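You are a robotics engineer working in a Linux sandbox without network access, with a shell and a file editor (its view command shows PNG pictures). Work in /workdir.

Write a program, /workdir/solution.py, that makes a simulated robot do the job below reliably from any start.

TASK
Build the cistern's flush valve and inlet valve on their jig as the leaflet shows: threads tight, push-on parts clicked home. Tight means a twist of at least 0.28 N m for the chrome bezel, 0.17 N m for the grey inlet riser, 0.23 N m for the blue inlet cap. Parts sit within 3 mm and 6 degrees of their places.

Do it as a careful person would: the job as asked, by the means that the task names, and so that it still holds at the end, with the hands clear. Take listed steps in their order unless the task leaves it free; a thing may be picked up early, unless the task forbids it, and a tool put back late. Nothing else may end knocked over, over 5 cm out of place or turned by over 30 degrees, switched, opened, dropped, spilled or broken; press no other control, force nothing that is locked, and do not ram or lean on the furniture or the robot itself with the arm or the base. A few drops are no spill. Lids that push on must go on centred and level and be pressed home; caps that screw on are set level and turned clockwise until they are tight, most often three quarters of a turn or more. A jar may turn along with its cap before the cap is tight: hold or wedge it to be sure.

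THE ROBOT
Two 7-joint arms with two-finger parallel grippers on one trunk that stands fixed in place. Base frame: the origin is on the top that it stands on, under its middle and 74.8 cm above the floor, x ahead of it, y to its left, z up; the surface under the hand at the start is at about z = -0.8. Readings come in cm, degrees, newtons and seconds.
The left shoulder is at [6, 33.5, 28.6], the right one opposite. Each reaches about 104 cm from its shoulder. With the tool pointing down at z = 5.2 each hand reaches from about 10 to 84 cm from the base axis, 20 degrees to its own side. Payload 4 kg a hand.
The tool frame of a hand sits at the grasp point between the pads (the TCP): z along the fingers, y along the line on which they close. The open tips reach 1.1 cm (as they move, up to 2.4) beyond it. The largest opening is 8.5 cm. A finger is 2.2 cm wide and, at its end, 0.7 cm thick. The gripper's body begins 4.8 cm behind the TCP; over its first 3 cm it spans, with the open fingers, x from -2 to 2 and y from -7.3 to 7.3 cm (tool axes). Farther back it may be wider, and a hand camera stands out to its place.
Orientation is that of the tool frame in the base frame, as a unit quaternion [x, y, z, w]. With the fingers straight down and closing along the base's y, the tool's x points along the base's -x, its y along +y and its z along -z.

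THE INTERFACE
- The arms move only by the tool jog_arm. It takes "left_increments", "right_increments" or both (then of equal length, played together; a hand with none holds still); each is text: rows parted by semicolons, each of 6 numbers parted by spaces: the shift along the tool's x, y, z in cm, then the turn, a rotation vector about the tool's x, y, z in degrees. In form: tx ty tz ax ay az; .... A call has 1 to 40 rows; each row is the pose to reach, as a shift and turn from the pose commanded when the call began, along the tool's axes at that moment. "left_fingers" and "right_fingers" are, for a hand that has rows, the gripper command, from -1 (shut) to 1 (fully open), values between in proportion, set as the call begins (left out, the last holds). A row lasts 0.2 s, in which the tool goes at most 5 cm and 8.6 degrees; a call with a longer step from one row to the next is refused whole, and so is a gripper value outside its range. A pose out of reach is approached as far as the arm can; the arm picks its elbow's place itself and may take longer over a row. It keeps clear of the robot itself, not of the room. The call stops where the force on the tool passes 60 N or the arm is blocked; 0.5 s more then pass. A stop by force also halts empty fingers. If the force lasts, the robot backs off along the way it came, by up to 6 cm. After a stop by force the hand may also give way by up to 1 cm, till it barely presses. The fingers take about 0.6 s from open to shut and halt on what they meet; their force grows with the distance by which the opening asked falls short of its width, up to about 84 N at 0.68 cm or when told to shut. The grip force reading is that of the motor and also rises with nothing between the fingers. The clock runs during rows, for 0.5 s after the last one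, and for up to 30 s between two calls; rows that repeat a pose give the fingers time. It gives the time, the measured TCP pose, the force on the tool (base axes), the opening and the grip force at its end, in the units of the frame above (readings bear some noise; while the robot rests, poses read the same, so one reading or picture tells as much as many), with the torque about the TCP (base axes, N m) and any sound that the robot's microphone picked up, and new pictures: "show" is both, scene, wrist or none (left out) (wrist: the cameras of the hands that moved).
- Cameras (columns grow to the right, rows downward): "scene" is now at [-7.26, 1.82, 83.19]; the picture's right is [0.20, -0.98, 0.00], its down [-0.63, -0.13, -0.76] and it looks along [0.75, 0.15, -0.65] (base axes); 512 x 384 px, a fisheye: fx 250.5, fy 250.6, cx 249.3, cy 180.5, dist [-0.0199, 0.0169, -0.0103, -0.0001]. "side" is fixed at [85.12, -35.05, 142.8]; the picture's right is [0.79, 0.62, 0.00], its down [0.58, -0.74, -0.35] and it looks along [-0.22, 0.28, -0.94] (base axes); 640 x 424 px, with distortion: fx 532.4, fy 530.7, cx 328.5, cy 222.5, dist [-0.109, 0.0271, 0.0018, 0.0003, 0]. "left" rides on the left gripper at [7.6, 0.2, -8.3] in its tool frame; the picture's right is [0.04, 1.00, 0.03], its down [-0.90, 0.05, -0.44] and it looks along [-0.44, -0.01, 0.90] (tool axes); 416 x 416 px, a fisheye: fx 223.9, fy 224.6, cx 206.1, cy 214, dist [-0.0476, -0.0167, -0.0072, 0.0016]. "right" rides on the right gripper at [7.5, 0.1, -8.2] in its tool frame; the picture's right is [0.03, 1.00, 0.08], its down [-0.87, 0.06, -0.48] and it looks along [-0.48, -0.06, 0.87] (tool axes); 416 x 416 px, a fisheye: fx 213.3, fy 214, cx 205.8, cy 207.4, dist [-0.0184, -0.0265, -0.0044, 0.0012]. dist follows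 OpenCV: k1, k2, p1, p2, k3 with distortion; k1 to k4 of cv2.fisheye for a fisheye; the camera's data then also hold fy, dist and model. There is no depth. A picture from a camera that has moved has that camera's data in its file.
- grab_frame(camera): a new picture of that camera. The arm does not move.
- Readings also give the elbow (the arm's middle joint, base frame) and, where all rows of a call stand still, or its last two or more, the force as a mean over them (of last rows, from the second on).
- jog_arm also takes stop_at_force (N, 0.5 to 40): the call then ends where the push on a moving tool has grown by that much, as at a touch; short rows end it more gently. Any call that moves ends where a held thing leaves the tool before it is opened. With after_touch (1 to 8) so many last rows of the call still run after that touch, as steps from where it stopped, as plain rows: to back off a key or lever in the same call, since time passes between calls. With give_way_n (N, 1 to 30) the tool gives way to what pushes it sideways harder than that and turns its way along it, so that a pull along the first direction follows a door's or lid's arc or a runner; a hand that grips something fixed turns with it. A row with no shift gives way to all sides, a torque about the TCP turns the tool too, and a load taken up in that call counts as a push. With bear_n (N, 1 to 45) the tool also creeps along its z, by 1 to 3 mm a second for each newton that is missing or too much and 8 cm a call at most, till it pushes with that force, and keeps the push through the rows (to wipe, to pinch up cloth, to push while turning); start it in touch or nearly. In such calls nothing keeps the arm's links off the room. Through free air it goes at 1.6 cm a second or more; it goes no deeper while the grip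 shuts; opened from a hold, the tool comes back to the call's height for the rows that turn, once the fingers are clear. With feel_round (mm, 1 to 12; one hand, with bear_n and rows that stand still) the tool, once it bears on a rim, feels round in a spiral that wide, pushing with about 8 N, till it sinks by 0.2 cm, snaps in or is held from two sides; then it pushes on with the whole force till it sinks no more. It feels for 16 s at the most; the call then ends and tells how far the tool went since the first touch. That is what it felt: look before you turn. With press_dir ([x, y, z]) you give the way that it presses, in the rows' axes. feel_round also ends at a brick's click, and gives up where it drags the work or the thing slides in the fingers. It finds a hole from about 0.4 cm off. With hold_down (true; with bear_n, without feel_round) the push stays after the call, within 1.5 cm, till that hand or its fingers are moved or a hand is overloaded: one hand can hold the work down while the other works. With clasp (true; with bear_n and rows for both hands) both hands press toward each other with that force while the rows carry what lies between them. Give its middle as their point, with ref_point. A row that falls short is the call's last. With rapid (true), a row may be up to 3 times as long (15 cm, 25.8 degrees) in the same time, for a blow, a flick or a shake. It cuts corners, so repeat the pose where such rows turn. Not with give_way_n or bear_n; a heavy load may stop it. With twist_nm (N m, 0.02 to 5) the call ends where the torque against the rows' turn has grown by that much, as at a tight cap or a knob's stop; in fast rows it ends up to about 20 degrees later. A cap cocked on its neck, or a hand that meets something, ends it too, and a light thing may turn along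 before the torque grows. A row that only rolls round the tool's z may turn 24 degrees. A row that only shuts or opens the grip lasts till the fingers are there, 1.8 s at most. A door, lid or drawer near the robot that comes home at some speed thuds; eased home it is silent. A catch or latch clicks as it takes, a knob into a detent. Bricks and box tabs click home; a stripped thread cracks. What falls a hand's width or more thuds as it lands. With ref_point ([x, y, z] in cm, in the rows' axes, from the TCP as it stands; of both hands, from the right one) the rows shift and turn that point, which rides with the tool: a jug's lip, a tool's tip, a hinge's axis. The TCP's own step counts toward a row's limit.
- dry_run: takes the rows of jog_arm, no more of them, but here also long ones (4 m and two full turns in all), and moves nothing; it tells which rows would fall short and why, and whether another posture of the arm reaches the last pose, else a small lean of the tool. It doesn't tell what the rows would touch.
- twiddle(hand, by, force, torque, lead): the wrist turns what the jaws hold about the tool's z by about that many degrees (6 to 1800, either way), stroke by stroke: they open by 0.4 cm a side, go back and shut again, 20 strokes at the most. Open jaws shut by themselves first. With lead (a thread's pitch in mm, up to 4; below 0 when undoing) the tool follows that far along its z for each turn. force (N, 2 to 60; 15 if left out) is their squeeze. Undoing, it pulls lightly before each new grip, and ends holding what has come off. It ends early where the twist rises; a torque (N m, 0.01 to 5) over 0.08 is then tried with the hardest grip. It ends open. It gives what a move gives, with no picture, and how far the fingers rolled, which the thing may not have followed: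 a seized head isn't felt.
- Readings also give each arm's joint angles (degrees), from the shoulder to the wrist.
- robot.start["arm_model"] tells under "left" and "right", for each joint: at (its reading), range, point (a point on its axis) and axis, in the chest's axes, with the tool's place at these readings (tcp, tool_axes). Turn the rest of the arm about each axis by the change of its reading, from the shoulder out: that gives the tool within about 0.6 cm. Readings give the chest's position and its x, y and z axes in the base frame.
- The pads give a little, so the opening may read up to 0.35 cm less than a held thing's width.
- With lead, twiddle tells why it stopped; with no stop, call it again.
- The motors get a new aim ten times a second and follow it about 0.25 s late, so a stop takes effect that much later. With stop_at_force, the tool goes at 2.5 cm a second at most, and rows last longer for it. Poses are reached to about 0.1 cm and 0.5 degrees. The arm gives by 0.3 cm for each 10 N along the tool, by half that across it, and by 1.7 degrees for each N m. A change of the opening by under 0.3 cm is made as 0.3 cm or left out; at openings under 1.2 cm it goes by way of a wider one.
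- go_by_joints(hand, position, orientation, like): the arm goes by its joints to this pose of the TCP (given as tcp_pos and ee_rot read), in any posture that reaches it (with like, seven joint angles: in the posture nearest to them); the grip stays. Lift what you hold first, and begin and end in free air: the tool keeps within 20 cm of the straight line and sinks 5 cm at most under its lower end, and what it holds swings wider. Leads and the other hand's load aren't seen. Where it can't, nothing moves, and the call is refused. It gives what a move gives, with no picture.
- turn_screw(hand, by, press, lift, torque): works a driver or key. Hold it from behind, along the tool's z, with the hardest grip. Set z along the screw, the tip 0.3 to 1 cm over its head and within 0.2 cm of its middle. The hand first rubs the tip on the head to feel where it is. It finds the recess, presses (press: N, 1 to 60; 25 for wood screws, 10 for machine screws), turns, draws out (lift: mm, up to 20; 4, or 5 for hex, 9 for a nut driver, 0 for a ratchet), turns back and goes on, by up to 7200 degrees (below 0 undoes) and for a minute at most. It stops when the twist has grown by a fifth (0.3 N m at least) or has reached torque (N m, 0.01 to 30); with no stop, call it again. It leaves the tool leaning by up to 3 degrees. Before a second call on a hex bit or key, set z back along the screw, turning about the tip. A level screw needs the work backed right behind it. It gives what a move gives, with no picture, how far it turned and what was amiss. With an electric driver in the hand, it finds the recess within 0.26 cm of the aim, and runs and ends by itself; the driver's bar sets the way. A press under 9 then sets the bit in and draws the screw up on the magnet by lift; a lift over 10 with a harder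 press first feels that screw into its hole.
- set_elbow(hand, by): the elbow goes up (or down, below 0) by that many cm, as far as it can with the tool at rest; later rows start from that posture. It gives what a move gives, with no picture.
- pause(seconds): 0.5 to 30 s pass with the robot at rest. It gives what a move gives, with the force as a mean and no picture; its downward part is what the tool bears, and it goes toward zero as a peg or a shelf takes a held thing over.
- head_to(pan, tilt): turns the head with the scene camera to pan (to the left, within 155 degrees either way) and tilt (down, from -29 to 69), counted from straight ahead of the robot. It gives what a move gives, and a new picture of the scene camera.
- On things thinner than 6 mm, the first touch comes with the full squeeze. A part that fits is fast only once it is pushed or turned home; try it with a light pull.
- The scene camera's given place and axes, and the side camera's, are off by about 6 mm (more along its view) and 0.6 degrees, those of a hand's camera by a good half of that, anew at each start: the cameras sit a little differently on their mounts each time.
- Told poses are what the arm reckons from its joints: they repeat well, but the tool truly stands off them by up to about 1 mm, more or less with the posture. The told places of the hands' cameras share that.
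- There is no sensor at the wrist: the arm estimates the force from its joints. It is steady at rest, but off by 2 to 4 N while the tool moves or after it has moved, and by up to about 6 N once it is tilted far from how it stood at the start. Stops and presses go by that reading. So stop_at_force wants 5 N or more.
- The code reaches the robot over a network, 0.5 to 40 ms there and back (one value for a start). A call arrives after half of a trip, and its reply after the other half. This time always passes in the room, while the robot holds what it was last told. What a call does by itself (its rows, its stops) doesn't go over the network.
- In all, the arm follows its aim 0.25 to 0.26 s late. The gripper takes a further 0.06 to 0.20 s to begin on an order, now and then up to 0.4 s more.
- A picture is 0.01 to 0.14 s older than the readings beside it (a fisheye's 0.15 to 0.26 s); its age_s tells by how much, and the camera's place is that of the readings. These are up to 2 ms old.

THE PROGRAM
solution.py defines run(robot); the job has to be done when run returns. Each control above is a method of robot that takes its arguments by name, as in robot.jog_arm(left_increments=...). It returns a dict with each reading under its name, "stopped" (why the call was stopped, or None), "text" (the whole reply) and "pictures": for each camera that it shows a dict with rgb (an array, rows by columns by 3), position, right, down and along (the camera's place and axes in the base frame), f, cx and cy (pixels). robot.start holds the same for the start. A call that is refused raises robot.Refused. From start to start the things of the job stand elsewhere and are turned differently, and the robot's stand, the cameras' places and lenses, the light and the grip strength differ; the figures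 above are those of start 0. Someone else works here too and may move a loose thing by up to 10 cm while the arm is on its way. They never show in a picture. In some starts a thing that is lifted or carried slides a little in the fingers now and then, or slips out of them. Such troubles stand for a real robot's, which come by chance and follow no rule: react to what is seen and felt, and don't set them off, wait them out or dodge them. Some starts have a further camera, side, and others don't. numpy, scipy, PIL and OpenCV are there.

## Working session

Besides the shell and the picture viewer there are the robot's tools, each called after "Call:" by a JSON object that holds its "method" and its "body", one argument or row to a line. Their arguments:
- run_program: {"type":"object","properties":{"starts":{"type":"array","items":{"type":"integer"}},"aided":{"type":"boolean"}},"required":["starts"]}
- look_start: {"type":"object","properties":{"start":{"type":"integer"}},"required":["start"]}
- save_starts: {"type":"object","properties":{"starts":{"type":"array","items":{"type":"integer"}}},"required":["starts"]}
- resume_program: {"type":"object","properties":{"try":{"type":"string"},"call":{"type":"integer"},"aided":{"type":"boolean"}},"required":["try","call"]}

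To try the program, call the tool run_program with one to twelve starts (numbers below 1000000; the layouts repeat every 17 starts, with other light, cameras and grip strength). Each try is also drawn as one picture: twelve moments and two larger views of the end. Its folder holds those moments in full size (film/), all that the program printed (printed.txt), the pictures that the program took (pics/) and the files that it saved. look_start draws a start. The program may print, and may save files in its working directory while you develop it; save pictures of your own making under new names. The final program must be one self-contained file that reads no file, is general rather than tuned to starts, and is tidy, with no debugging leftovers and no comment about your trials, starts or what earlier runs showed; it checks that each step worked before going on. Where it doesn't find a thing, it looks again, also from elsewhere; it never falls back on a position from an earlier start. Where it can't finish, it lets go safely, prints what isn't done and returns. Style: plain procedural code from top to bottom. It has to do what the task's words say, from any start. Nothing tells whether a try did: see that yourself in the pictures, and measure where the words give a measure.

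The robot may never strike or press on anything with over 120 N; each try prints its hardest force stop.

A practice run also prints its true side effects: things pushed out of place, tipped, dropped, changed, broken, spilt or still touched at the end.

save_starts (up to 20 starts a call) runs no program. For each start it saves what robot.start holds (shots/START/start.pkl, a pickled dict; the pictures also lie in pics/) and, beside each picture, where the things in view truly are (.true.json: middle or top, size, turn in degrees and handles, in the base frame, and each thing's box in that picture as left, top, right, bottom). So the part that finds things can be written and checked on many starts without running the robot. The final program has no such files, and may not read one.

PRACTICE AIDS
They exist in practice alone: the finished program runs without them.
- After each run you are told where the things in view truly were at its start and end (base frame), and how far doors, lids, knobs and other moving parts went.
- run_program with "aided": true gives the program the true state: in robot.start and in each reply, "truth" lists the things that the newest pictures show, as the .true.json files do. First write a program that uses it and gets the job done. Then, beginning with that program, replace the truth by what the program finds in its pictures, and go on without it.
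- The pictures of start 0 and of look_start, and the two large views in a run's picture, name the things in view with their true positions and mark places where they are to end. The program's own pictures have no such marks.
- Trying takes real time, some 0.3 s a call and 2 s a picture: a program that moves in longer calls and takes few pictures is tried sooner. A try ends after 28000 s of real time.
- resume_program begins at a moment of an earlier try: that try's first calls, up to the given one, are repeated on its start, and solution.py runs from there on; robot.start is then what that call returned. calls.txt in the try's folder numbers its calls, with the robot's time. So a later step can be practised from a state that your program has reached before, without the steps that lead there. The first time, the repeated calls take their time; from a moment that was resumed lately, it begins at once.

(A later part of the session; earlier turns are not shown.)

```bash
cd /workdir; sed -n 235,285p runs/074_start1030/log.txt | cut -c1-260
```

```text
   set_fingers<go_over<settle t408 r [50.4  -3.61 11.78]  F [ 0.8 -2.1 -0.2] Tz-0.07 w 8.51 0.0 e[1 0 0]  
   go_joints<route<travel<go_ t411 r [50.55 -3.46 10.9 ]  F [ 1.4 -0.2  0.5] Tz-0.05 w 8.51 0.1 e[2 2 1]  
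   wait<look<go_over<settle_s t412 r [50.54 -3.44 10.91]  F [ 1.3 -0.1  0.5] Tz-0.04 w 8.51 0.0 e[1 4 2]  
 home seal [ 0.05 -0.09  0.  ] score 0.75
   wait<look<settle_seal<fast t413 r [50.54 -3.44 10.91]  F [ 1.4 -0.2  0.5] Tz-0.04 w 8.51 0.1 e[1 4 2]  
DONE seal [] t413
PRINT The seal is in place.
   set_fingers<take_hold<pick t416 r [50.54 -3.44 10.9 ]  F [ 1.4 -0.2  0.6] Tz-0.02 w 3.55 0.6 e[1 4 1]  
   go_joints<route<travel<tak t421 r [72.99 -2.05 13.75]  F [-0.5 -0.5 -1.8] Tz-0.04 w 3.55 0.1 e[ 6  3 11]  
   wait<look<take_hold<pick<p t422 r [72.96 -2.06 13.66]  F [-0.4 -0.5 -1.8] Tz-0.05 w 3.55 0.1 e[3 2 2]  
 sight tube [ 0.01 -0.02  0.  ] [0. 0. 1.] score 0.80
   glide<take_hold<pick t423 r [72.91 -2.14 11.65]  F [0.  0.  0.5] Tz-0.10 w 3.55 0.0 e[-3 -4  1]  
   glide<lower<take_hold t426 r [73.   -2.1   6.11]  F [-0.7 -1.6  0.6] Tz0.09 w 3.55 0.2 e[ 6  0 -3]  
   set_fingers<take_hold<pick t427 r [73.01 -2.09  6.14]  F [-0.6 -1.3  1.2] Tz0.10 w 1.81 82.8 e[7 1 0]  
   wait<look<take_hold<pick<p t428 r [73.01 -2.09  6.14]  F [-0.5 -1.3  1.3] Tz0.09 w 1.81 82.7 e[7 1 0]  
 load tube [-1.49 -0.01  6.37] moved [-0.02 -0.01 -0.  ] [ 0.22 -0.    0.06] score 0.65
   pick<put_aside<build_in t430 r [72.93 -2.09 13.69]  F [ 0.4 -0.8 -3.5] Tz-0.10 w 1.81 82.1 e[-1  1  5]  
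   trace<go_joints<route<trav t432 r [64.72  2.05 12.5 ]  F [ 2.  -2.  -1.2] Tz0.03 w 1.81 82.2 e[-2 -1  6]  
   go_joints<route<travel<set t433 r [64.76  2.03 12.45]  F [-0.2 -1.1 -0.2] Tz-0.02 w 1.81 82.6 e[ 2 -3  1]  
   trace<go_joints<route<trav t435 r [55.36  4.1  11.15]  F [ 2.3  0.2 -0.2] Tz-0.04 w 1.81 82.1 e[ 2 -4 -3]  
   go_joints<route<travel<set t436 r [55.37  4.12 11.17]  F [ 1.6 -1.2 -0.9] Tz-0.06 w 1.81 82.5 e[ 3 -2 -1]  
   trace<go_joints<route<trav t438 r [45.21  3.88  9.99]  F [ 2.2 -0.4 -0.9] Tz-0.02 w 1.81 82.8 e[-7 -1 -1]  
   go_joints<route<travel<set t439 r [45.25  3.87  9.96]  F [ 1.7 -0.3 -1.7] Tz-0.08 w 1.81 82.5 e[-3 -2 -4]  
   trace<go_joints<route<trav t442 r [34.26  9.95 11.48]  F [ 0.6 -1.1 -0.5] Tz0.01 w 1.81 82.2 e[ 2 -2 -1]  
   go_joints<route<travel<set t442 r [34.27  9.96 11.48]  F [1.5 0.5 0.9] Tz-0.05 w 1.81 82.7 e[ 3 -1 -1]  
   trace<go_joints<route<trav t445 r [22.69 12.99 13.19]  F [ 1.8 -0.6 -0.9] Tz0.04 w 1.81 82.4 e[-8 -2  5]  
   go_joints<route<travel<set t446 r [22.71 12.99 13.15]  F [ 0.  -1.8  0.7] Tz0.09 w 1.81 82.2 e[-6 -2  1]  
   glide<set_down<put_aside t447 r [23.   13.75 11.13]  F [ 0.7 -4.5 52.8] Tz0.01 w 1.81 82.2 e[ 23  74 299]  
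   wait<look<set_down<put_asi t448 r [23.01 13.75 11.13]  F [ 0.8 -4.2 52.4] Tz0.01 w 1.81 82.4 e[ 24  74 299]  
 load tube [-1.07  0.07  6.87] moved [0.41 0.07 0.5 ] [ 0.35 -0.06  0.1 ] score 0.25
   glide<set_down<put_aside t449 r [22.64 14.07 11.02]  F [-0.4 -1.1 -0.3] Tz0.04 w 1.81 83.1 e[0 0 0] the force on the tool passed its limit at 63 N (the readings are from after the stop); the commanded pose is n 
   glide<lower<set_down t450 r [22.6  14.11 11.02]  F [-1.5 -0.7 -0.9] Tz0.05 w 1.81 82.8 e[0 0 0] STOP 
   set_fingers<release<set_do t451 r [22.59 14.11 11.02]  F [-1.3 -0.5 -1.6] Tz0.03 w 3.55 0.1 e[-1  0  0]  
   release<set_down<put_aside t453 r [22.63 14.15 18.04]  F [ 1.7 -2.1 -0.5] Tz0.04 w 3.55 0.0 e[3 4 2]  
   set_fingers<take_hold<pick t454 r [22.57 14.07 18.03]  F [ 0.6 -2.9  1.4] Tz0.12 w 3.55 0.0 e[-3 -4  1]  
   go_joints<route<travel<tak t459 r [22.99 13.   15.16]  F [ 0.2 -0.5  0.7] Tz-0.13 w 3.55 0.2 e[-1  0 -1]  
   wait<look<take_hold<pick<b t460 r [22.98 13.01 15.14]  F [ 0.2 -0.5  0.6] Tz-0.11 w 3.55 0.1 e[-2  1 -3]  
 sight tube [-0.06  0.6  -0.  ] [0. 0. 1.] score 0.82
   glide<take_hold<pick t462 r [22.92 13.63 13.11]  F [ 1.3 -1.7  1. ] Tz0.05 w 3.55 0.1 e[-2  3 -5]  
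   glide<lower<take_hold t464 r [22.88 13.64  7.68]  F [-0.5 -0.3  1.8] Tz0.03 w 3.55 0.1 e[-6  4  2]  
   set_fingers<take_hold<pick t466 r [22.88 13.64  7.68]  F [-0.5 -0.3  2. ] Tz0.05 w 1.81 83.5 e[-6  4  2]  
   wait<look<take_hold<pick<b t467 r [22.88 13.64  7.68]  F [-0.6 -0.3  1.9] Tz0.05 w 1.81 83.1 e[-6  4  2]  
 load tube [-0.11  0.04  8.08] moved [-0.08  0.04 -0.  ] [ 0.03 -0.03 -0.  ] score 0.68
   pick<build_in<persist t468 r [22.92 13.56 15.24]  F [ 3.   0.1 -0.9] Tz-0.11 w 1.81 82.7 e[-2 -4  8]  
   trace<go_joints<route<trav t470 r [30.65 11.13 15.04] d[-19.89  14.5    3.32] F [-0.1 -0.8  0.3] Tz-0.01 w 1.81 82.7 e[ 3 -1  4]  
   go_joints<route<travel<put t471 r [30.63 11.14 15.03] d[-19.9   14.49   3.32] F [-0.5  0.7  0.3] Tz-0.01 w 1.81 82.7 e[1 0 3]  
   trace<go_joints<route<trav t474 r [41.35  5.23 15.11] d[-9.22  8.61  3.39] F [-0.8  1.1 -0.7] Tz-0.02 w 1.81 82.7 e[ 2  2 -1]  
   go_joints<route<travel<put t474 r [41.34  5.22 15.15] d[-9.22  8.59  3.43] F [ 0.8 -0.4 -1.7] Tz-0.09 w 1.81 83.4 e[1 1 3]  
   trace<go_joints<route<trav t477 r [50.53 -3.38 15.11] d[-0.06 -0.01  3.4 ] F [-0.2 -0.9 -0.8] Tz-0.03 w 1.81 83.1 e[-3 -1 -6]  
   go_joints<route<travel<put t477 r [50.53 -3.38 15.15] d[-0.04 -0.02  3.44] F [-0.3 -0.4 -1. ] Tz0.00 w 1.81 83.6 e[-3 -1 -2]  
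   wait<look<put_in<build_in< t478 r [50.52 -3.38 15.14] d[-0.05 -0.02  3.43] F [-0.4 -0.4 -1.1] Tz0.01 w 1.81 83.4 e[-4 -1 -3]  
```

```bash
cd /workdir; ls runs/074_start1030 | head -30; ls runs/074_start1030/pics | wc -l; sed -n 1,40p runs/074_start1030/log.txt | cut -c1-220; cat dev/dbg.py | head -80
```

```text
calls.txt
film
film.png
log.txt
pics
printed.txt
solution.py
v000_overview-.pkl
v001_overview-.pkl
v002_overview-.pkl
v003_overview-.pkl
v004_overview-.pkl
v005_overview-.pkl
v006_overview-.pkl
v007_overview-.pkl
v008_closeups-.pkl
v009_closeups-.pkl
v010_closeups-.pkl
v011_closeups-.pkl
v012_closeups-.pkl
v013_closeups-.pkl
v014_closeups-.pkl
v015_closeups-.pkl
v016_closeups-.pkl
v017_closeups-.pkl
v018_closeups-filter.pkl
v019_closeups-filter.pkl
v020_closeups-filter.pkl
v021_takehold-gasket.pkl
v022_takehold-gasket.pkl
300
   survey<take_stock t1 l [44.2  12.28 40.1 ]  F [-0.1 -0.4  1.1] Tz-0.14 w 8.51 0.0 e[-2  6 10]  
   survey<take_stock t2 r [ 40.16 -22.37  39.99]  F [ 0.5  1.2 -1. ] Tz-0.19 w 8.51 0.0 e[-6  1 -1]  
   go_joints<route<park<trave t4 r [ 40.16 -22.47  49.98]  F [-0.2 -0.7  0.1] Tz-0.02 w 8.51 0.1 e[-1 -6 -2]  
   go_joints<route<park<trave t9 r [ 42.23 -21.85  57.07]  F [ 1.   0.8 -1. ] Tz-0.10 w 8.51 0.1 e[ 0 -4  8]  
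   go_joints<route<park<trave t13 r [ 42.36 -23.1   66.06]  F [ 0.5  0.1 -2.7] Tz-0.13 w 8.51 0.0 e[-3  3 -3]  
   go_joints<route<travel<ove t21 l [37.4  14.72 36.45]  F [ 1.  -1.3  0.4] Tz0.04 w 8.51 0.1 e[ 1 -1  1]  
   go_joints<route<travel<ove t28 l [31.96 19.99 34.01]  F [-0.9  2.   1.2] Tz0.08 w 8.51 0.0 e[-4 -1  1]  
   wait<look<overview<survey< t29 l [31.97 20.   34.01]  F [-0.5  1.8  1. ] Tz0.10 w 8.51 0.1 e[-3  0  1]  
   go_joints<route<park<trave t31 r [ 42.36 -23.1   66.06]  F [ 0.4  0.2 -2.8] Tz-0.14 w 8.51 0.0 e[-3  3 -3]  
   go_joints<route<travel<ove t32 l [31.92 20.05 36.  ]  F [-2.6  1.   2. ] Tz-0.28 w 8.51 0.1 e[-6  0  0]  
   go_joints<route<travel<ove t36 l [50.    9.97 36.03]  F [-2.1  1.8  0.9] Tz-0.10 w 8.51 0.1 e[ 0 -3  3]  
   go_joints<route<travel<ove t36 l [50.03  9.97 33.98]  F [-2.8  0.8  1.6] Tz-0.05 w 8.51 0.2 e[ 3 -3 -2]  
   wait<look<overview<survey< t38 l [50.02  9.99 34.01]  F [-2.7  1.1  1.3] Tz-0.08 w 8.51 0.1 e[ 2 -1  1]  
   go_joints<route<park<trave t39 r [ 42.36 -23.1   66.06]  F [ 0.5  0.1 -2.8] Tz-0.12 w 8.51 0.0 e[-3  3 -3]  
   go_joints<route<travel<ove t40 l [50.05  9.98 36.01]  F [-3.5  1.3  0.5] Tz-0.13 w 8.51 0.0 e[1 0 1]  
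   go_joints<route<travel<ove t43 l [48.81  6.28 33.52]  F [-1.6  1.1  1.1] Tz-0.23 w 8.51 0.0 e[-5  2 -1]  
   go_joints<route<travel<ove t47 l [50.03 -0.01 35.93]  F [-1.4  0.5  0.6] Tz0.05 w 8.51 0.0 e[ 3 -1 -7]  
   go_joints<route<travel<ove t48 l [50.    0.05 34.02]  F [-1.1  0.6  1.5] Tz-0.01 w 8.51 0.0 e[0 5 2]  
   wait<look<overview<survey< t49 l [49.99  0.06 34.03]  F [-0.7  0.6  1.5] Tz-0.04 w 8.51 0.0 e[-1  6  3]  
   go_joints<route<park<trave t50 r [ 42.36 -23.09  66.06]  F [ 0.5  0.1 -2.7] Tz-0.11 w 8.51 0.1 e[-3  4 -3]  
   go_joints<route<travel<ove t51 l [49.96  0.06 35.96]  F [ 0.4  2.4 -0.7] Tz-0.31 w 8.51 0.1 e[-3 -2 -4]  
   go_joints<route<travel<ove t55 l [25.98 10.02 36.  ]  F [-0.9 -1.4  0.6] Tz-0.04 w 8.51 0.0 e[-2  2  0]  
   go_joints<route<travel<ove t56 l [25.97 10.   33.96]  F [ 1.3 -1.9  1.6] Tz0.10 w 8.51 0.1 e[-3  0 -4]  
   wait<look<overview<survey< t57 l [25.97 10.   34.01]  F [ 1.5 -1.9  1.7] Tz0.10 w 8.51 0.1 e[-3  0  1]  
   go_joints<route<park<trave t61 l [38.44 14.05 49.04]  F [-0.8 -0.4  0.1] Tz-0.03 w 8.51 0.0 e[-2  4  5]  
   go_joints<route<park<trave t65 l [42.36 23.14 66.1 ]  F [-0.4  0.2  2.1] Tz-0.02 w 8.51 0.0 e[-3 -1  1]  
   go_joints<route<travel<ove t68 r [ 39.77 -18.48  48.54]  F [ 1.2 -1.8  0.1] Tz0.02 w 8.51 0.0 e[1 1 5]  
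   go_joints<route<travel<ove t72 r [ 31.97 -20.04  33.96]  F [-1.6 -0.4 -2.3] Tz0.13 w 8.51 0.0 e[-3 -4 -4]  
   wait<look<overview<survey< t73 r [ 31.98 -20.04  33.99]  F [-1.6 -0.3 -2.3] Tz0.12 w 8.51 0.1 e[-2 -4 -1]  
   go_joints<route<travel<ove t74 r [ 32.04 -20.12  35.99]  F [-0.8 -1.4 -1.7] Tz0.03 w 8.51 0.0 e[-2 -4 -1]  
   go_joints<route<travel<ove t78 r [49.97 -9.99 36.04]  F [ 0.  -0.5 -2.7] Tz-0.03 w 8.51 0.1 e[-3  1  4]  
   go_joints<route<travel<ove t79 r [49.97 -9.97 34.  ]  F [ 1.3 -0.6 -1.2] Tz0.07 w 8.51 0.0 e[-3  3  0]  
   wait<look<overview<survey< t80 r [ 49.97 -10.01  34.01]  F [-0.4 -2.1 -1.9] Tz0.21 w 8.51 0.1 e[-3 -1  1]  
   go_joints<route<travel<ove t81 r [ 49.98 -10.    36.03]  F [ 1.2 -1.1 -0.4] Tz0.03 w 8.51 0.0 e[ 1 -5  3]  
   go_joints<route<travel<ove t85 r [48.8  -6.24 33.52]  F [-0.1 -1.6  0.1] Tz0.03 w 8.51 0.1 e[-2  3  0]  
   go_joints<route<travel<ove t88 r [49.96  0.02 36.  ]  F [-0.1 -1.1 -0.1] Tz-0.06 w 8.51 0.0 e[-4  2  0]  
   go_joints<route<travel<ove t89 r [49.97  0.03 33.95]  F [0.6 0.  1. ] Tz0.17 w 8.51 0.1 e[-3  3 -5]  
   wait<look<overview<survey< t90 r [49.96  0.03 34.  ]  F [ 0.6 -0.1  1.1] Tz0.18 w 8.51 0.0 e[-4  3  0]  
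   go_joints<route<travel<ove t91 r [49.96  0.02 36.04]  F [-1.   0.2 -1.3] Tz-0.14 w 8.51 0.0 e[-2  1  4]  
   go_joints<route<travel<ove t95 r [26.04 -9.98 36.01]  F [ 3.5 -1.2  0.1] Tz-0.07 w 8.51 0.0 e[4 2 1]  
import pickle, sys, time
N=[0]
def look(h, tag=None):
    tag = tag or sys._getframe(1).f_code.co_name.replace('_','')+'-'+str(world.get('handled',''))
    wait()
    r = world['robot'].grab_frame(camera=h)
    c = dict(r['pictures'][h]); c['hand'] = h; c['tag'] = tag; c['truth'] = r.get('truth')
    c['read'] = {k: v for k, v in world['now'].items() if k not in ('pictures', 'text', 'truth')}
    c['world'] = {k: v for k, v in world.items() if k not in ('robot', 'now', 'views')}
    pickle.dump(c, open('v%03d_%s.pkl' % (N[0], tag), 'wb')); N[0] += 1
    v=make_view(h,c); v['truth']={t['name']:t for t in (c['truth'] or [])}
    return v
snap=look
FULL={'gasket':'black base gasket','seat':'grey valve seat','seal':'red flush seal','tube':'white overflow tube','float':'blue float','tower':'white valve tower','bezel':'chrome bezel','ring':'teal ring button','button':'green centre button','riser':'grey inlet riser','cup':'black float cup','filter':'yellow inlet filter','diaphragm':'orange diaphragm','cap':'blue inlet cap'}
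np.set_printoptions(precision=2,suppress=True,linewidth=170)
def tail(r): return [l for l in r['text'].split('\n') if not l.startswith(('left','right','chest','head ','clock'))]
LOG=open('log.txt','w',buffering=1)
def log(*a): builtins.print(*a,file=LOG)
LIMIT=[4500]
_note=note
def note(r):
    world['now']=r
    fr=[]; f=sys._getframe(1)
    while f and len(fr)<5:
        fr.append(f.f_code.co_name); 
        if 'hand' in f.f_locals and len(fr)<4: world['lasthand']=f.f_locals['hand']
        f=f.f_back
    h=world.get('lasthand','left'); p,R=pose_of(h); L=world['held'].get(h)
    s=''
    if L and 'put_in' in fr+[f.f_code.co_name if f else '']: s='d%s'%np.round(p+R@L['foot']-home_of(L['name'])['foot'],2)
    log('   %s t%.0f %s'%('<'.join(n for n in fr if n not in('play','shift','run','<module>','w'))[:26],r['clock'],h[0]),p,s,'F',force_on(h),'Tz%.2f'%r[h+'_ft_torque'][2],'w',opening(h),r[h+'_gripper_force'],'e%s'%np.round((p-aim_of(h)[0])*100).astype(int),'STOP' if 'as much as was asked' in (r['stopped'] or '') else (r['stopped'] or '').split('hand): ')[-1][:110],('HEARD '+str(r['heard'])) if r.get('heard') else '')
    if r['clock']>LIMIT[0]: raise RuntimeError('dev time limit')
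    if r.get('heard'): world.setdefault('sounds',[]).append(r['heard'])
    return _note(r)
def tr(v,name,part=None):
    t=v['truth'].get(FULL[name])
    if t: log('  TRUTH',name,t['centre'],'tilt',t.get('tilt'),'yaw',t.get('yaw'),t.get('foot_top_z',t.get('top_z')),'h%.2f'%((t['centre'][2]-length(name)/2-world['bench'])/world['scale']), ('err %s'%(part['foot']+part['axis']*length(name)/2-t['centre'])) if part else '')
_sight=sight
def sight(name,views):
    e=world['parts'][name]; p=_sight(name,views); log(' sight',name,p['foot']-e['foot'],p['axis'],'score %.2f'%p['score']); tr(views[0],name,p); return p
_sight_load=sight_load
def sight_load(hand,view,**k):
    L=world['held'][hand]; f,a=L['foot'].copy(),L['axis'].copy(); s=_sight_load(hand,view,**k)
    log(' load',L['name'],L['foot'],'moved',L['foot']-f,(L['axis']-a)*57,'score %.2f'%s); tr(view,L['name'],held_part(hand)); return s
import builtins
def print(*a,**k):
    log('PRINT',*a)
    if 'is in place' not in str(a[0]) and 'is tight' not in str(a[0]): builtins.print(*a,**k)
_sight_home=sight_home
def sight_home(name,view,screens):
    h=_sight_home(name,view,screens); log(' home',name,h['foot']-home_of(name)['foot'],'score %.2f'%h['score']); return h
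_at_home=at_home
def at_home(name,views,above):
    h=_at_home(name,views,above); log(' at_home',name,*([h['foot']-home_of(name)['foot'],h['axis']*57,'score %.2f'%h['score']] if h else ['NO'])); views and tr(views[0],name,h); return h
_fasten=fasten
def fasten(name):
    _fasten(name); h=world['lasthand']
    log('DONE',name,world.get('sounds'),'t%.0f'%world['now']['clock']); world['sounds']=[]
```

```bash
cd /workdir/dev; cat p0_head.py p6_plan.py
```

```text
"""Builds the cistern's flush valve and inlet valve on their jig.

Lengths are in cm, angles in degrees, forces in N, all in the robot's base frame.
"""
import itertools

import cv2
import numpy as np
from scipy import ndimage
from scipy.spatial.transform import Rotation

HANDS = ("left", "right")
UP = np.array([0.0, 0.0, 1.0])

# What the program knows at the moment: robot, last readings, cameras, bench, jig, parts.
world = {}


class Trouble(Exception):
    """A step did not work."""


# ---------------------------------------------------------------- geometry

def unit(v):
    return v / (np.linalg.norm(v, axis=-1, keepdims=True) + 1e-12)


def wrap(angle):
    return (angle + 180.0) % 360.0 - 180.0


def about(axis, angle):
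    """Rotation matrix, or a stack of them, about the axis 'x', 'y' or 'z'."""
    vector = np.eye(3)["xyz".index(axis)]
    return Rotation.from_rotvec(np.multiply.outer(angle, vector), degrees=True).as_matrix()


def turned(vector):
    return Rotation.from_rotvec(vector, degrees=True).as_matrix()


def turn_of(matrix):
    return Rotation.from_matrix(matrix).as_rotvec(degrees=True)


def angle_between(a, b):
    return np.degrees(np.arctan2(np.linalg.norm(np.cross(a, b)), np.dot(a, b)))


def swing(a, b):
    """The smallest rotation that takes direction a to direction b."""
    pivot = np.cross(a, b)
    if np.linalg.norm(pivot) < 1e-9:
        pivot = np.cross(a, [0.6, 0.8, 0.0])
    return turned(unit(pivot) * angle_between(a, b))


def bearing(v):
    return np.degrees(np.arctan2(v[1], v[0]))


def level(angle):
    """The level direction with this bearing."""
    return np.array([np.cos(np.radians(angle)), np.sin(np.radians(angle)), 0.0])


def tool_axes(heading, lean=0.0):
    """Fingers down, the camera's side toward heading; a lean tips the fingers toward it."""
    return about("z", heading) @ np.diag([1.0, -1.0, -1.0]) @ about("y", lean)


def tip_reach(width):
    """How far the finger tips reach beyond the TCP at this opening."""
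    return 2.45 - 5.715 * (1.0 - np.sqrt(1.0 - ((width / 2 - 0.55) / 5.715) ** 2))


def other(hand):
    return "left" if hand == "right" else "right"


# ---------------------------------------------------------------- planning grips

# The leaflet's steps in their order: each part's boss, and the height of its foot once it is home.
HOMES = {
    "gasket": (FLUSH_X, 3.4), "seat": (FLUSH_X, 1.32), "seal": (FLUSH_X, 5.15), "tube": (FLUSH_X, 4.3),
    "float": (FLUSH_X, 6.2), "tower": (FLUSH_X, 5.15), "bezel": (FLUSH_X, 15.55), "ring": (FLUSH_X, 17.2),
    "button": (FLUSH_X, 14.65), "riser": (INLET_X, 2.05), "cup": (INLET_X, 8.42), "filter": (INLET_X, 13.45),
    "diaphragm": (INLET_X, 16.15), "cap": (INLET_X, 14.15),
}

# The radius at which a part is gripped, the height of the finger tips in a grip along its axis, the height of
# the pads' middle in any other grip, and by how much the opening asked falls short of its width.
# The limp gasket is not squeezed, but taken from within on the backs of the opening fingers.
GRIPS = {
    "gasket": (1.6, 0, 0.4, 0), "seat": (2.9, 3.05, 3.4, 1), "seal": (1.97, 0, 0.4, 0.3),
    "tube": (0.95, 6.0, 5.8, 1), "float": (2.1, 2.3, 2.0, 1), "tower": (2.9, 6.8, 6.8, 1),
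    "bezel": (2.7, 0.6, 1.75, 1), "ring": (2.25, 0.7, 1.0, 1), "button": (1.0, 3.4, 3.75, 1),
    "riser": (1.0, 10.5, 9.0, 1), "cup": (2.6, 1.5, 2.2, 1), "filter": (1.0, 1.9, 2.25, 1),
    "diaphragm": (1.0, 0, 0.45, 0.3), "cap": (1.7, 1.0, 1.8, 1),
}

LIMP = ("gasket", "seal")
RUBBER = LIMP + ("diaphragm",)
FLAT = ("seal", "bezel", "ring", "diaphragm")
STUBBY = ("float", "ring", "cup", "cap")

# The least gap that the hand keeps from other things: as a rule, and where there is no other way.
ROOM, NO_ROOM = 0.15, -0.05


def home_of(name):
    boss, height = HOMES[name]
    return {"foot": from_body(world["jig"], [boss, 0, height]), "axis": UP}


def loose_parts():
    return [name for name in world["parts"] if name not in world["mounted"]]


def heights_of(name, part):
    """The heights of the part's lowest and highest points."""
    rings, axis = shape(name), part["axis"]
    centres, spread = part["foot"][2] + rings[:, :2] * axis[2], rings[:, 3:] * np.hypot(axis[0], axis[1])
    return (centres - spread).min(), (centres + spread).max()


def in_tool(part, position, axes):
    return {"foot": (part["foot"] - position) @ axes, "axis": part["axis"] @ axes}


def grip_positions(name, part, axes):
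    """Where the TCP can grip the part with the tool in these axes, each with the part's width there.

    The pads' lowest corners stay just clear of the ground.
    A lying part may also be taken shallower, by its stem or by its two ends.
    """
    radius, tips, middle = np.array(GRIPS[name][:3]) * world["scale"]
    if part["axis"] @ axes[:, 2] < -0.999:
        return [(part["foot"] + (tips + tip_reach(2 * radius)) * part["axis"], 2 * radius)]
    holds, found = [(radius, middle, 9.0)], []
    floor = heights_of(name, part)[0] + (0.0 if name in RUBBER else 0.17)
    if abs(part["axis"] @ axes[:, 1]) > 0.9:
        holds = [(length(name) / 2, length(name) / 2, 9.0)]
    elif abs(part["axis"][2]) < 0.9:
        _, high, _, stem = shape(name)[0]
        holds += [(stem, 0.4 * high, 9.0)] * (name in ("button", "filter")) + [(radius, middle, 0.3)]
    for radius, along, deepest in holds:
        touch = part["foot"] + along * part["axis"]
        bite = min(deepest, touch[2] - floor - (radius + 1.15) * abs(axes[2, 1]))
        across = min(1.1, bite / ((1 if name == "seal" else 2) * abs(axes[2, 0]) + 1e-6))
        depth = min(1.3, (bite - across * abs(axes[2, 0])) / -axes[2, 2])
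        if bite > 0.25:
            offset = [np.sign(axes[2, 0]) * (1.1 - across), 0, depth - tip_reach(2 * radius)]
            found.append((touch + axes @ offset, 2 * radius))
    return found


def stroke(hand, position, axes, rise, load, solids):
    """A straight way down to a pose, with the fingers as far off the load as there is room.

    Its score grows with the room, and falls with lean, awkward joints and likeness to postures that led to trouble.
    None if it cannot be gone.
    """
    low = inverse(hand, position, axes)
    high = None if low is None else inverse(hand, position + rise * UP, axes)
    if high is None or np.abs(high - low).max() > 20 + 3 * rise:
        return None
    limbs = limb_balls(hand, [low, high])
    limb_gap = min(gaps(limbs, solids).min(), over_bench(limbs)) - 1.0
    if limb_gap < world["room"]:
        return None
    solids = [solid for solid in solids if np.linalg.norm(solid[0] - position) < 32 + np.linalg.norm(solid[2])]
    spots, best = position + np.outer(np.linspace(0, rise, int(rise) + 2), UP), None
    width = load["width"]
    for side in (-0.85,) if load["name"] == "gasket" else (0.9, 0.4):
        balls = placed(np.vstack([hand_balls(width), hand_balls(width + 2 * side)]), spots, axes)
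        gap = min(gaps(balls, solids).min(), limb_gap, over_bench(balls[balls[:, 3] > 1]))
        score = min(gap, 0.4) + min(gap, 1.0) + 0.1 * min(gap, 4.0) + 0.6 * side - 3 * axes[2, 2] - (low[6] / 220) ** 4
        score -= 0.5 * np.exp(-(low[5] / 20) ** 2) + 0.5 * np.exp(-(high[3] / 35) ** 2)
        score -= 0.8 * sum(np.abs(high - posture).max() < 25 for posture in world["shunned"])
        if gap >= world["room"] and over_bench(balls) > -0.1 and (best is None or score > best["score"]):
            best = {"hand": hand, "position": position, "axes": axes, "rise": rise, "width": width + 2 * side,
                    "joints": low, "score": score}
        if gap > 0.7:
            break
    return best


def ways_to_hold(load, tilt):
    """Tool axes all round the vertical that hold the load with its axis so far from upright."""
    now = tool_axes(0) @ load["axis"]
    wanted = level(bearing(now)) * np.sin(np.radians(tilt)) + UP * np.cos(np.radians(tilt))
    return about("z", np.arange(0, 360, 15)) @ swing(now, wanted) @ tool_axes(0)


def entry_height(name):
    """How far above its home the part's foot is level with the top of all that is built on its boss before it."""
    boss, home = HOMES[name]
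    earlier = list(HOMES)[:list(HOMES).index(name)]
    tops = [HOMES[n][1] + RINGS[n][-1][1] for n in earlier if HOMES[n][0] == boss]
    return (max(tops + [ring[3] for ring in JIG["rings"] if ring[0] == boss]) - home) * world["scale"]


def plan_mounting(hand, load):
    """The best stroke that takes the load down to its home, or None."""
    name = load["name"]
    foot = home_of(name)["foot"]
    solids = [solid for solid in obstacles(hand, [name]) if np.linalg.norm((solid[0] - foot)[:2]) > 1]
    strokes = [stroke(hand, foot - axes @ load["foot"], axes, entry_height(name) + 2.0, load, solids)
               for axes in ways_to_hold(load, 0)]
    return max(filter(None, strokes), key=score_of, default=None)


def free_spots(name):
    """The roomiest spots of the bench that both hands reach from above."""
    grid = plane_grid((35, 0), 30, 1.0, world["bench"] + 1.0)
    balls = np.c_[grid.reshape(-1, 3), np.zeros(grid.size // 3)]
    bosses = [from_body(world["jig"], [x, 0, 0]) for x in (FLUSH_X, INLET_X)]
    solids = obstacles("left", [name]) + [drum(boss, boss + UP, 7.0) for boss in bosses]
    room = np.min([gaps(balls + [0, 0, up, 0], solids) for up in (0, 2.5)], axis=(0, 1)).reshape(grid.shape[:2])
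    room = np.minimum(room, within_bench(grid) - 8)
    out = np.array([np.linalg.norm((grid - arm["shoulder"])[..., :2], axis=2) for arm in world["arms"].values()])
    score = (np.minimum(room, 9) + 0.1 * room - out.max(axis=0) / 30) * (out.min(axis=0) > 26) * (out.max(axis=0) < 66)
    return [grid[peak].astype(float) for peak in peaks(score * (room > 4), 3, 5)]


def plan_setting_down(hand, load, tilt, spots, may_drop):
    """The best stroke that sets the load down at this tilt on the first spot that allows it, or None.

    If the pads stand out below a load that may drop, it is let go just above the bench.
    """
    name = load["name"]
    solids = obstacles(hand, [name])
    for above, spot in itertools.product([0.0] + [0.7] * may_drop, spots):
        strokes = [stroke(hand, resting(name, spot, axes @ load["axis"]) - axes @ load["foot"] + above * UP,
                          axes, 7.0, load, solids) for axes in ways_to_hold(load, tilt) if axes[2, 2] < -0.25]
        if any(strokes):
            return dict(max(filter(None, strokes), key=score_of), spot=spot)
    return None


def grips(name, leans, rolls=(0,)):
    """The strokes with these leans that grip a loose part, the best first."""
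    part, found = world["parts"][name], []
    if abs(part["axis"][2]) > 0.9:
        ways = [(heading, 0, 0.0) for heading in range(0, 360, 10)]
    else:
        ways = [(bearing(part["axis"]) + turn, roll, abs(roll) / 30) for turn in (0, 180) for roll in rolls]
        ways += [(bearing(part["axis"]) + turn, 0, 1.0) for turn in (90, 270) if name in STUBBY]
    low, high = heights_of(name, part)
    for hand in HANDS:
        solids = obstacles(hand, [name])
        for (heading, roll, cost), lean in itertools.product(ways, leans):
            axes = turned(roll * part["axis"]) @ tool_axes(heading, lean)
            for rank, (position, width) in enumerate(grip_positions(name, part, axes)):
                load = dict(in_tool(part, position, axes), name=name, width=width)
                grip = stroke(hand, position, axes, 3.0 + min(high - low, 4.5), load, solids)
                if grip:
                    found.append(dict(grip, load=load, score=grip["score"] - cost - 0.7 * rank))
                    break
    return sorted(found, key=score_of, reverse=True)


def plan_direct(name):
    """The best grip from straight above with which the part can go on to its home, or None."""
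    if world["parts"][name]["axis"][2] < 0.9:
        return None
    found, plans = grips(name, [0]), []
    for hand in HANDS:
        grip = next((grip for grip in found if grip["hand"] == hand), None)
        mounting = grip and plan_mounting(hand, grip["load"])
        if mounting:
            plans.append(dict(grip, score=grip["score"] + mounting["score"]))
    return max(plans, key=score_of, default=None)


def plan_drag(name):
    """A leaning grip, with a shift along the bench to where upright fingers get at the part. Or None."""
    part, plans = world["parts"][name], []
    found, skin = grips(name, (15, 25, -15, -25)), part_balls(name, part["foot"], part["axis"])
    solids = {hand: obstacles(hand, [name]) for hand in HANDS}
    for far, way in itertools.product((4, 8), range(0, 360, 20)):
        path = np.outer(np.arange(1, far + 1), level(way))
        if gaps(placed(skin, path, np.eye(3)), solids["left"]).min() < 0:
            continue
        world["parts"][name] = dict(part, foot=part["foot"] + path[-1])
        upright = grips(name, [0])
        world["parts"][name] = part
        for grip in found[:12] if upright else ():
            hand, axes = grip["hand"], grip["axes"]
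            if all(stroke(hand, grip["position"] + by, axes, grip["rise"], grip["load"], solids[hand]) for by in path):
                plans.append(dict(grip, drag=path[-1], score=grip["score"] + upright[0]["score"] - far / 20))
                break
    return max(plans, key=score_of, default=None)


def plan_transfer(name):
    """A grip with which the part can be stood on a free spot, or failing that laid there. Or None.

    Leaning fingers cannot lift the gasket, so they drag it.
    """
    spots = free_spots(name)
    found = name in LIMP and world["parts"][name]["axis"][2] > 0.9 and grips(name, (0, 5, -5))
    if name == "gasket" and not found:
        return plan_drag(name)
    found = found or grips(name, (0, 15, 25, 35, 45, 55, 65, -15, -25, -35, -45), (0, -15, 15, -30, 30))
    # A flat part that is let go aslant tips onto its face.
    for tilt in [0] + [25] * (name in FLAT) + ([LYING[name]] if name in LYING else []):
        plans, tried = [], set()
        for grip in found:
            kind = (grip["hand"],) + tuple(np.round(grip["load"]["axis"], 2))
            if kind not in tried and len(plans) < 4:
                tried.add(kind)
                down = plan_setting_down(grip["hand"], grip["load"], tilt, spots, may_drop=tilt > 45)
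                if down:
                    plans.append(dict(grip, tilt=tilt, score=grip["score"] + down["score"]))
        if plans:
            return max(plans, key=score_of)
    return None


def parts_on(name):
    """The loose parts that stand on this one or hang over it."""
    solids = part_solids(name, world["parts"][name]["foot"], world["parts"][name]["axis"])
    drops = -np.outer(np.arange(0, 6, 0.3), UP)
    return [n for n in loose_parts() if n != name and gaps(placed(
        part_balls(n, world["parts"][n]["foot"], world["parts"][n]["axis"]), drops, np.eye(3)), solids).min() < -0.3]


def gets_hemmed_in(name):
    """Whether what is built before this part's turn will keep the hands from it."""
    present = world["parts"]
    earlier = list(HOMES)[:list(HOMES).index(name)]
    if not any(np.linalg.norm((present[name]["foot"] - home_of(n)["foot"])[:2]) < 14 for n in earlier):
        return False
    world["parts"] = {**present, **{n: home_of(n) for n in earlier}}
    hemmed_in = not grips(name, [0])
    world["parts"] = present
    return hemmed_in
```

```bash
cd /workdir; ls runs/074_start1030 | grep -n "tube" | head; cat dev/off.py; sed -n 285,420p runs/074_start1030/log.txt | grep -E "PRINT|sight|DONE|load" | cut -c1-200; cat runs/074_start1030/printed.txt
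```

```text
45:v037_takehold-tube.pkl
46:v038_takehold-tube.pkl
47:v039_setdown-tube.pkl
48:v040_takehold-tube.pkl
49:v041_takehold-tube.pkl
50:v042_putin-tube.pkl
51:v043_putin-tube.pkl
68:v060_straightentube-float.pkl
74:v066_straightentube-tower.pkl
103:v095_straightentube-tower.pkl
# offline helpers
import sys,types,time,os; sys.path.insert(0,'/workdir/dev')
import vt, pickle, glob, json
from vt import tile, gam, truth0
for _f in sorted(glob.glob('/workdir/dev/p[0-9]*.py')): exec(compile(open(_f).read(),_f,'exec'))
np.set_printoptions(precision=2,suppress=True,linewidth=170)
FULL={'gasket':'black base gasket','seat':'grey valve seat','seal':'red flush seal','tube':'white overflow tube','float':'blue float','tower':'white valve tower','bezel':'chrome bezel','ring':'teal ring button','button':'green centre button','riser':'grey inlet riser','cup':'black float cup','filter':'yellow inlet filter','diaphragm':'orange diaphragm','cap':'blue inlet cap'}
SC=np.array([1.005,0.966,1.03,1.026,1.03,1.012,1.035,0.986,0.987,0.984,0.965,1.035,0.973,0.979,1.017,1.021,0.992])/1.0355
def reset():
    world.clear()
    world['robot']=types.SimpleNamespace(start=pickle.load(open('/workdir/shots/1/start.pkl','rb')))
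    world['arms']={h:measure_arm(h) for h in HANDS}
    world.update(now=world['robot'].start,shunned=[],room=ROOM,aims={},held={},parts={},fixtures=[],bench=-0.4,scale=0.966,mounts={h:np.zeros(6) for h in HANDS})
reset()
def mk(c):
    if isinstance(c,str): f=c; c=pickle.load(open(f,'rb')); c['file']=f
    world['now']=c['read']; v=make_view(c['hand'],c); v['rgb']=c['rgb']; v['tag']=c['tag']; v['truth']=c.get('truth'); v['raw']=c; return v
def raw(run,pat='*'): return sorted(glob.glob(f'/workdir/runs/{run}/v*_{pat}.pkl'))
def overlay(v,items,size=300,half=None,screens=(),g=0.65):
    px=[seen_edges(v,b,p,screens,2.0)[1] for b,p in items]; P=np.vstack(px)
    if not len(P): P=project(v,items[0][1][0][None]); P=np.clip(P,0,416)
    c=(P.max(0)+P.min(0))/2; half=half or (P.max(0)-P.min(0)).max()/2*1.15+6
    k=size/2/half; M=np.array([[k,0,size/2-k*c[0]],[0,k,size/2-k*c[1]]])
    m=gam(cv2.warpAffine(v['rgb'],M,(size,size),flags=cv2.INTER_CUBIC),g).copy()
    for q,col in zip(px,[(255,0,255),(0,255,0),(0,255,255),(255,255,0)]*9):
        for u in q@M[:,:2].T+M[:,2]: cv2.circle(m,(int(round(u[0])),int(round(u[1]))),1,col,-1)
    return m
def label(m,s):
    cv2.putText(m,s,(2,12),0,0.42,(0,0,0),3); cv2.putText(m,s,(2,12),0,0.42,(255,255,0),1); return m
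def circle_stats(items,body,xy=False,screens=()):
    """items: (view, pose); prints per circle the best change of radius and height"""
    circles=sorted({(x,y,z,r) for x,y,lo,hi,i,o in body['rings'] for z in (lo,hi) for r in (i,o) if r>0})
    rows={c:[] for c in circles}; sides={(x,y,lo,hi,o):[] for x,y,lo,hi,i,o in body['rings']}
    for v,pose in items:
        P,px,nr=seen_edges(v,body,pose,screens,2.0)
        if not len(P): continue
        miss,tr=nearest_edges(v,px,nr,2.5)
        pull=np.stack([((project(v,P+0.01*e)-px)*nr).sum(1)/0.01 for e in np.eye(3)],1)@pose[1]*pose[2]
        L=to_body(pose,P)
        for c in circles:
            d=L[:,:2]-c[:2]; k=(abs(np.hypot(*d.T)-c[3])<1e-4)&(abs(L[:,2]-c[2])<1e-4)
            rows[c].append(np.c_[(pull[k,:2]*unit(d[k])).sum(1),pull[k,2],pull[k,:2],miss[k],tr[k]])
        for c in sides:
            d=L[:,:2]-c[:2]; k=(abs(np.hypot(*d.T)-c[4])<1e-4)&(L[:,2]>c[2]+1e-3)&(L[:,2]<c[3]-1e-3)
            sides[c].append(miss[k]/(pull[k,:2]*unit(d[k])).sum(1))
    for c in circles:
        A=np.vstack(rows[c]); n=4 if xy else 2
        if len(A)<15: continue
        x=np.zeros(n)
        for w in (1.5,1,.7,.7,.7):
            W=A[:,5]/(1+((A[:,4]-A[:,:n]@x)/w)**2)**2; x=np.linalg.solve((A[:,:n].T*W)@A[:,:n]+np.eye(n)*30,(A[:,:n].T*W)@A[:,4])
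        print('  z%.2f r%.2f:'%(c[2],c[3]),np.round(x,2),'t%.1f'%W.mean(),end=';')
    print('  sides',[(c[4],round(float(np.median(np.concatenate(s))),2)) for c,s in sides.items() if len(np.concatenate(s))])
SURV={int(d.split('start')[1]):os.path.basename(d) for d in glob.glob('/workdir/runs/00[67]_start*')}
SURV=dict(sorted(SURV.items()))
def true_part(t,name):
    L=length(name); c=np.array(t['centre']); tilt=t.get('tilt',0) or 0
    ax=UP if tilt<5 else (-UP if tilt>170 else level(t['yaw']+90)*np.sin(np.radians(tilt))+UP*np.cos(np.radians(tilt)))
    return {'foot':c-ax*L/2,'axis':ax}
R10={i:'010_start%d'%i for i in (0,1,2,4,5,7,8,10,13,14,15,16)}
def load10(i):
    reset(); world.update(pickle.load(open(f'/workdir/dev/w{i}.pkl','rb')))
    V=[mk(f) for f in raw(R10[i])]; T=truth0(i)
    for v in V:
        for t in v['truth']: T[t['name']]=t
    return V,T
def true_bench(T):
    z=[]
    for n in ('seat','float','cup','bezel','ring','cap','diaphragm'):
        t=T[FULL[n]]; z+=[t['foot_top_z'][0],t['foot_top_z'][1]-length(n),t['centre'][2]-length(n)/2]
    return np.mean(z)
def load_survey(run):
    reset(); fs=raw(run); sv=[f for f in fs if f.endswith('-.pkl')]
    c=pickle.load(open(fs[len(sv)],'rb')); world.update(c['world']); found=dict(world['parts']); world['parts']={}; world['held']={}
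    V=[mk(f) for f in sv]; T={}
    for v in V:
        for t in v['truth'] or []: T[t['name']]=t
    return V,T,found
 load tube [-0.1   0.03  8.08] moved [ 0.01 -0.01 -0.  ] [-0.07  0.02  0.  ] score 0.61
DONE tube [] t497
PRINT The tube is in place.
 sight tower [ 6.04 -7.69 -0.01] [-0.62  0.79  0.  ] score 0.65
PRINT At the float: the tower lies otherwise than it seemed.
 sight tower [-0.16 -0.18 -0.  ] [-0.61  0.79  0.  ] score 0.75
 load tower [4.51 0.02 5.27] moved [ 0.02  0.02 -0.  ] [-0.01  0.03  0.01] score 0.85
 load tower [4.51 0.05 5.28] moved [0.   0.03 0.01] [ 0.04  0.03 -0.04] score 0.64
 sight float [ 0.07 -0.01  0.01] [0. 0. 1.] score 0.79
 load float [-1.3   0.    2.25] moved [ 0.  0. -0.] [ 0.02 -0.    0.02] score 0.70
PRINT At the float: the float slipped out of the fingers.
At the float: the tower lies otherwise than it seemed.
At the float: the float slipped out of the fingers.
At the tower: the tower slipped out of the fingers.
At the tower: the tower slipped out of the fingers.
```

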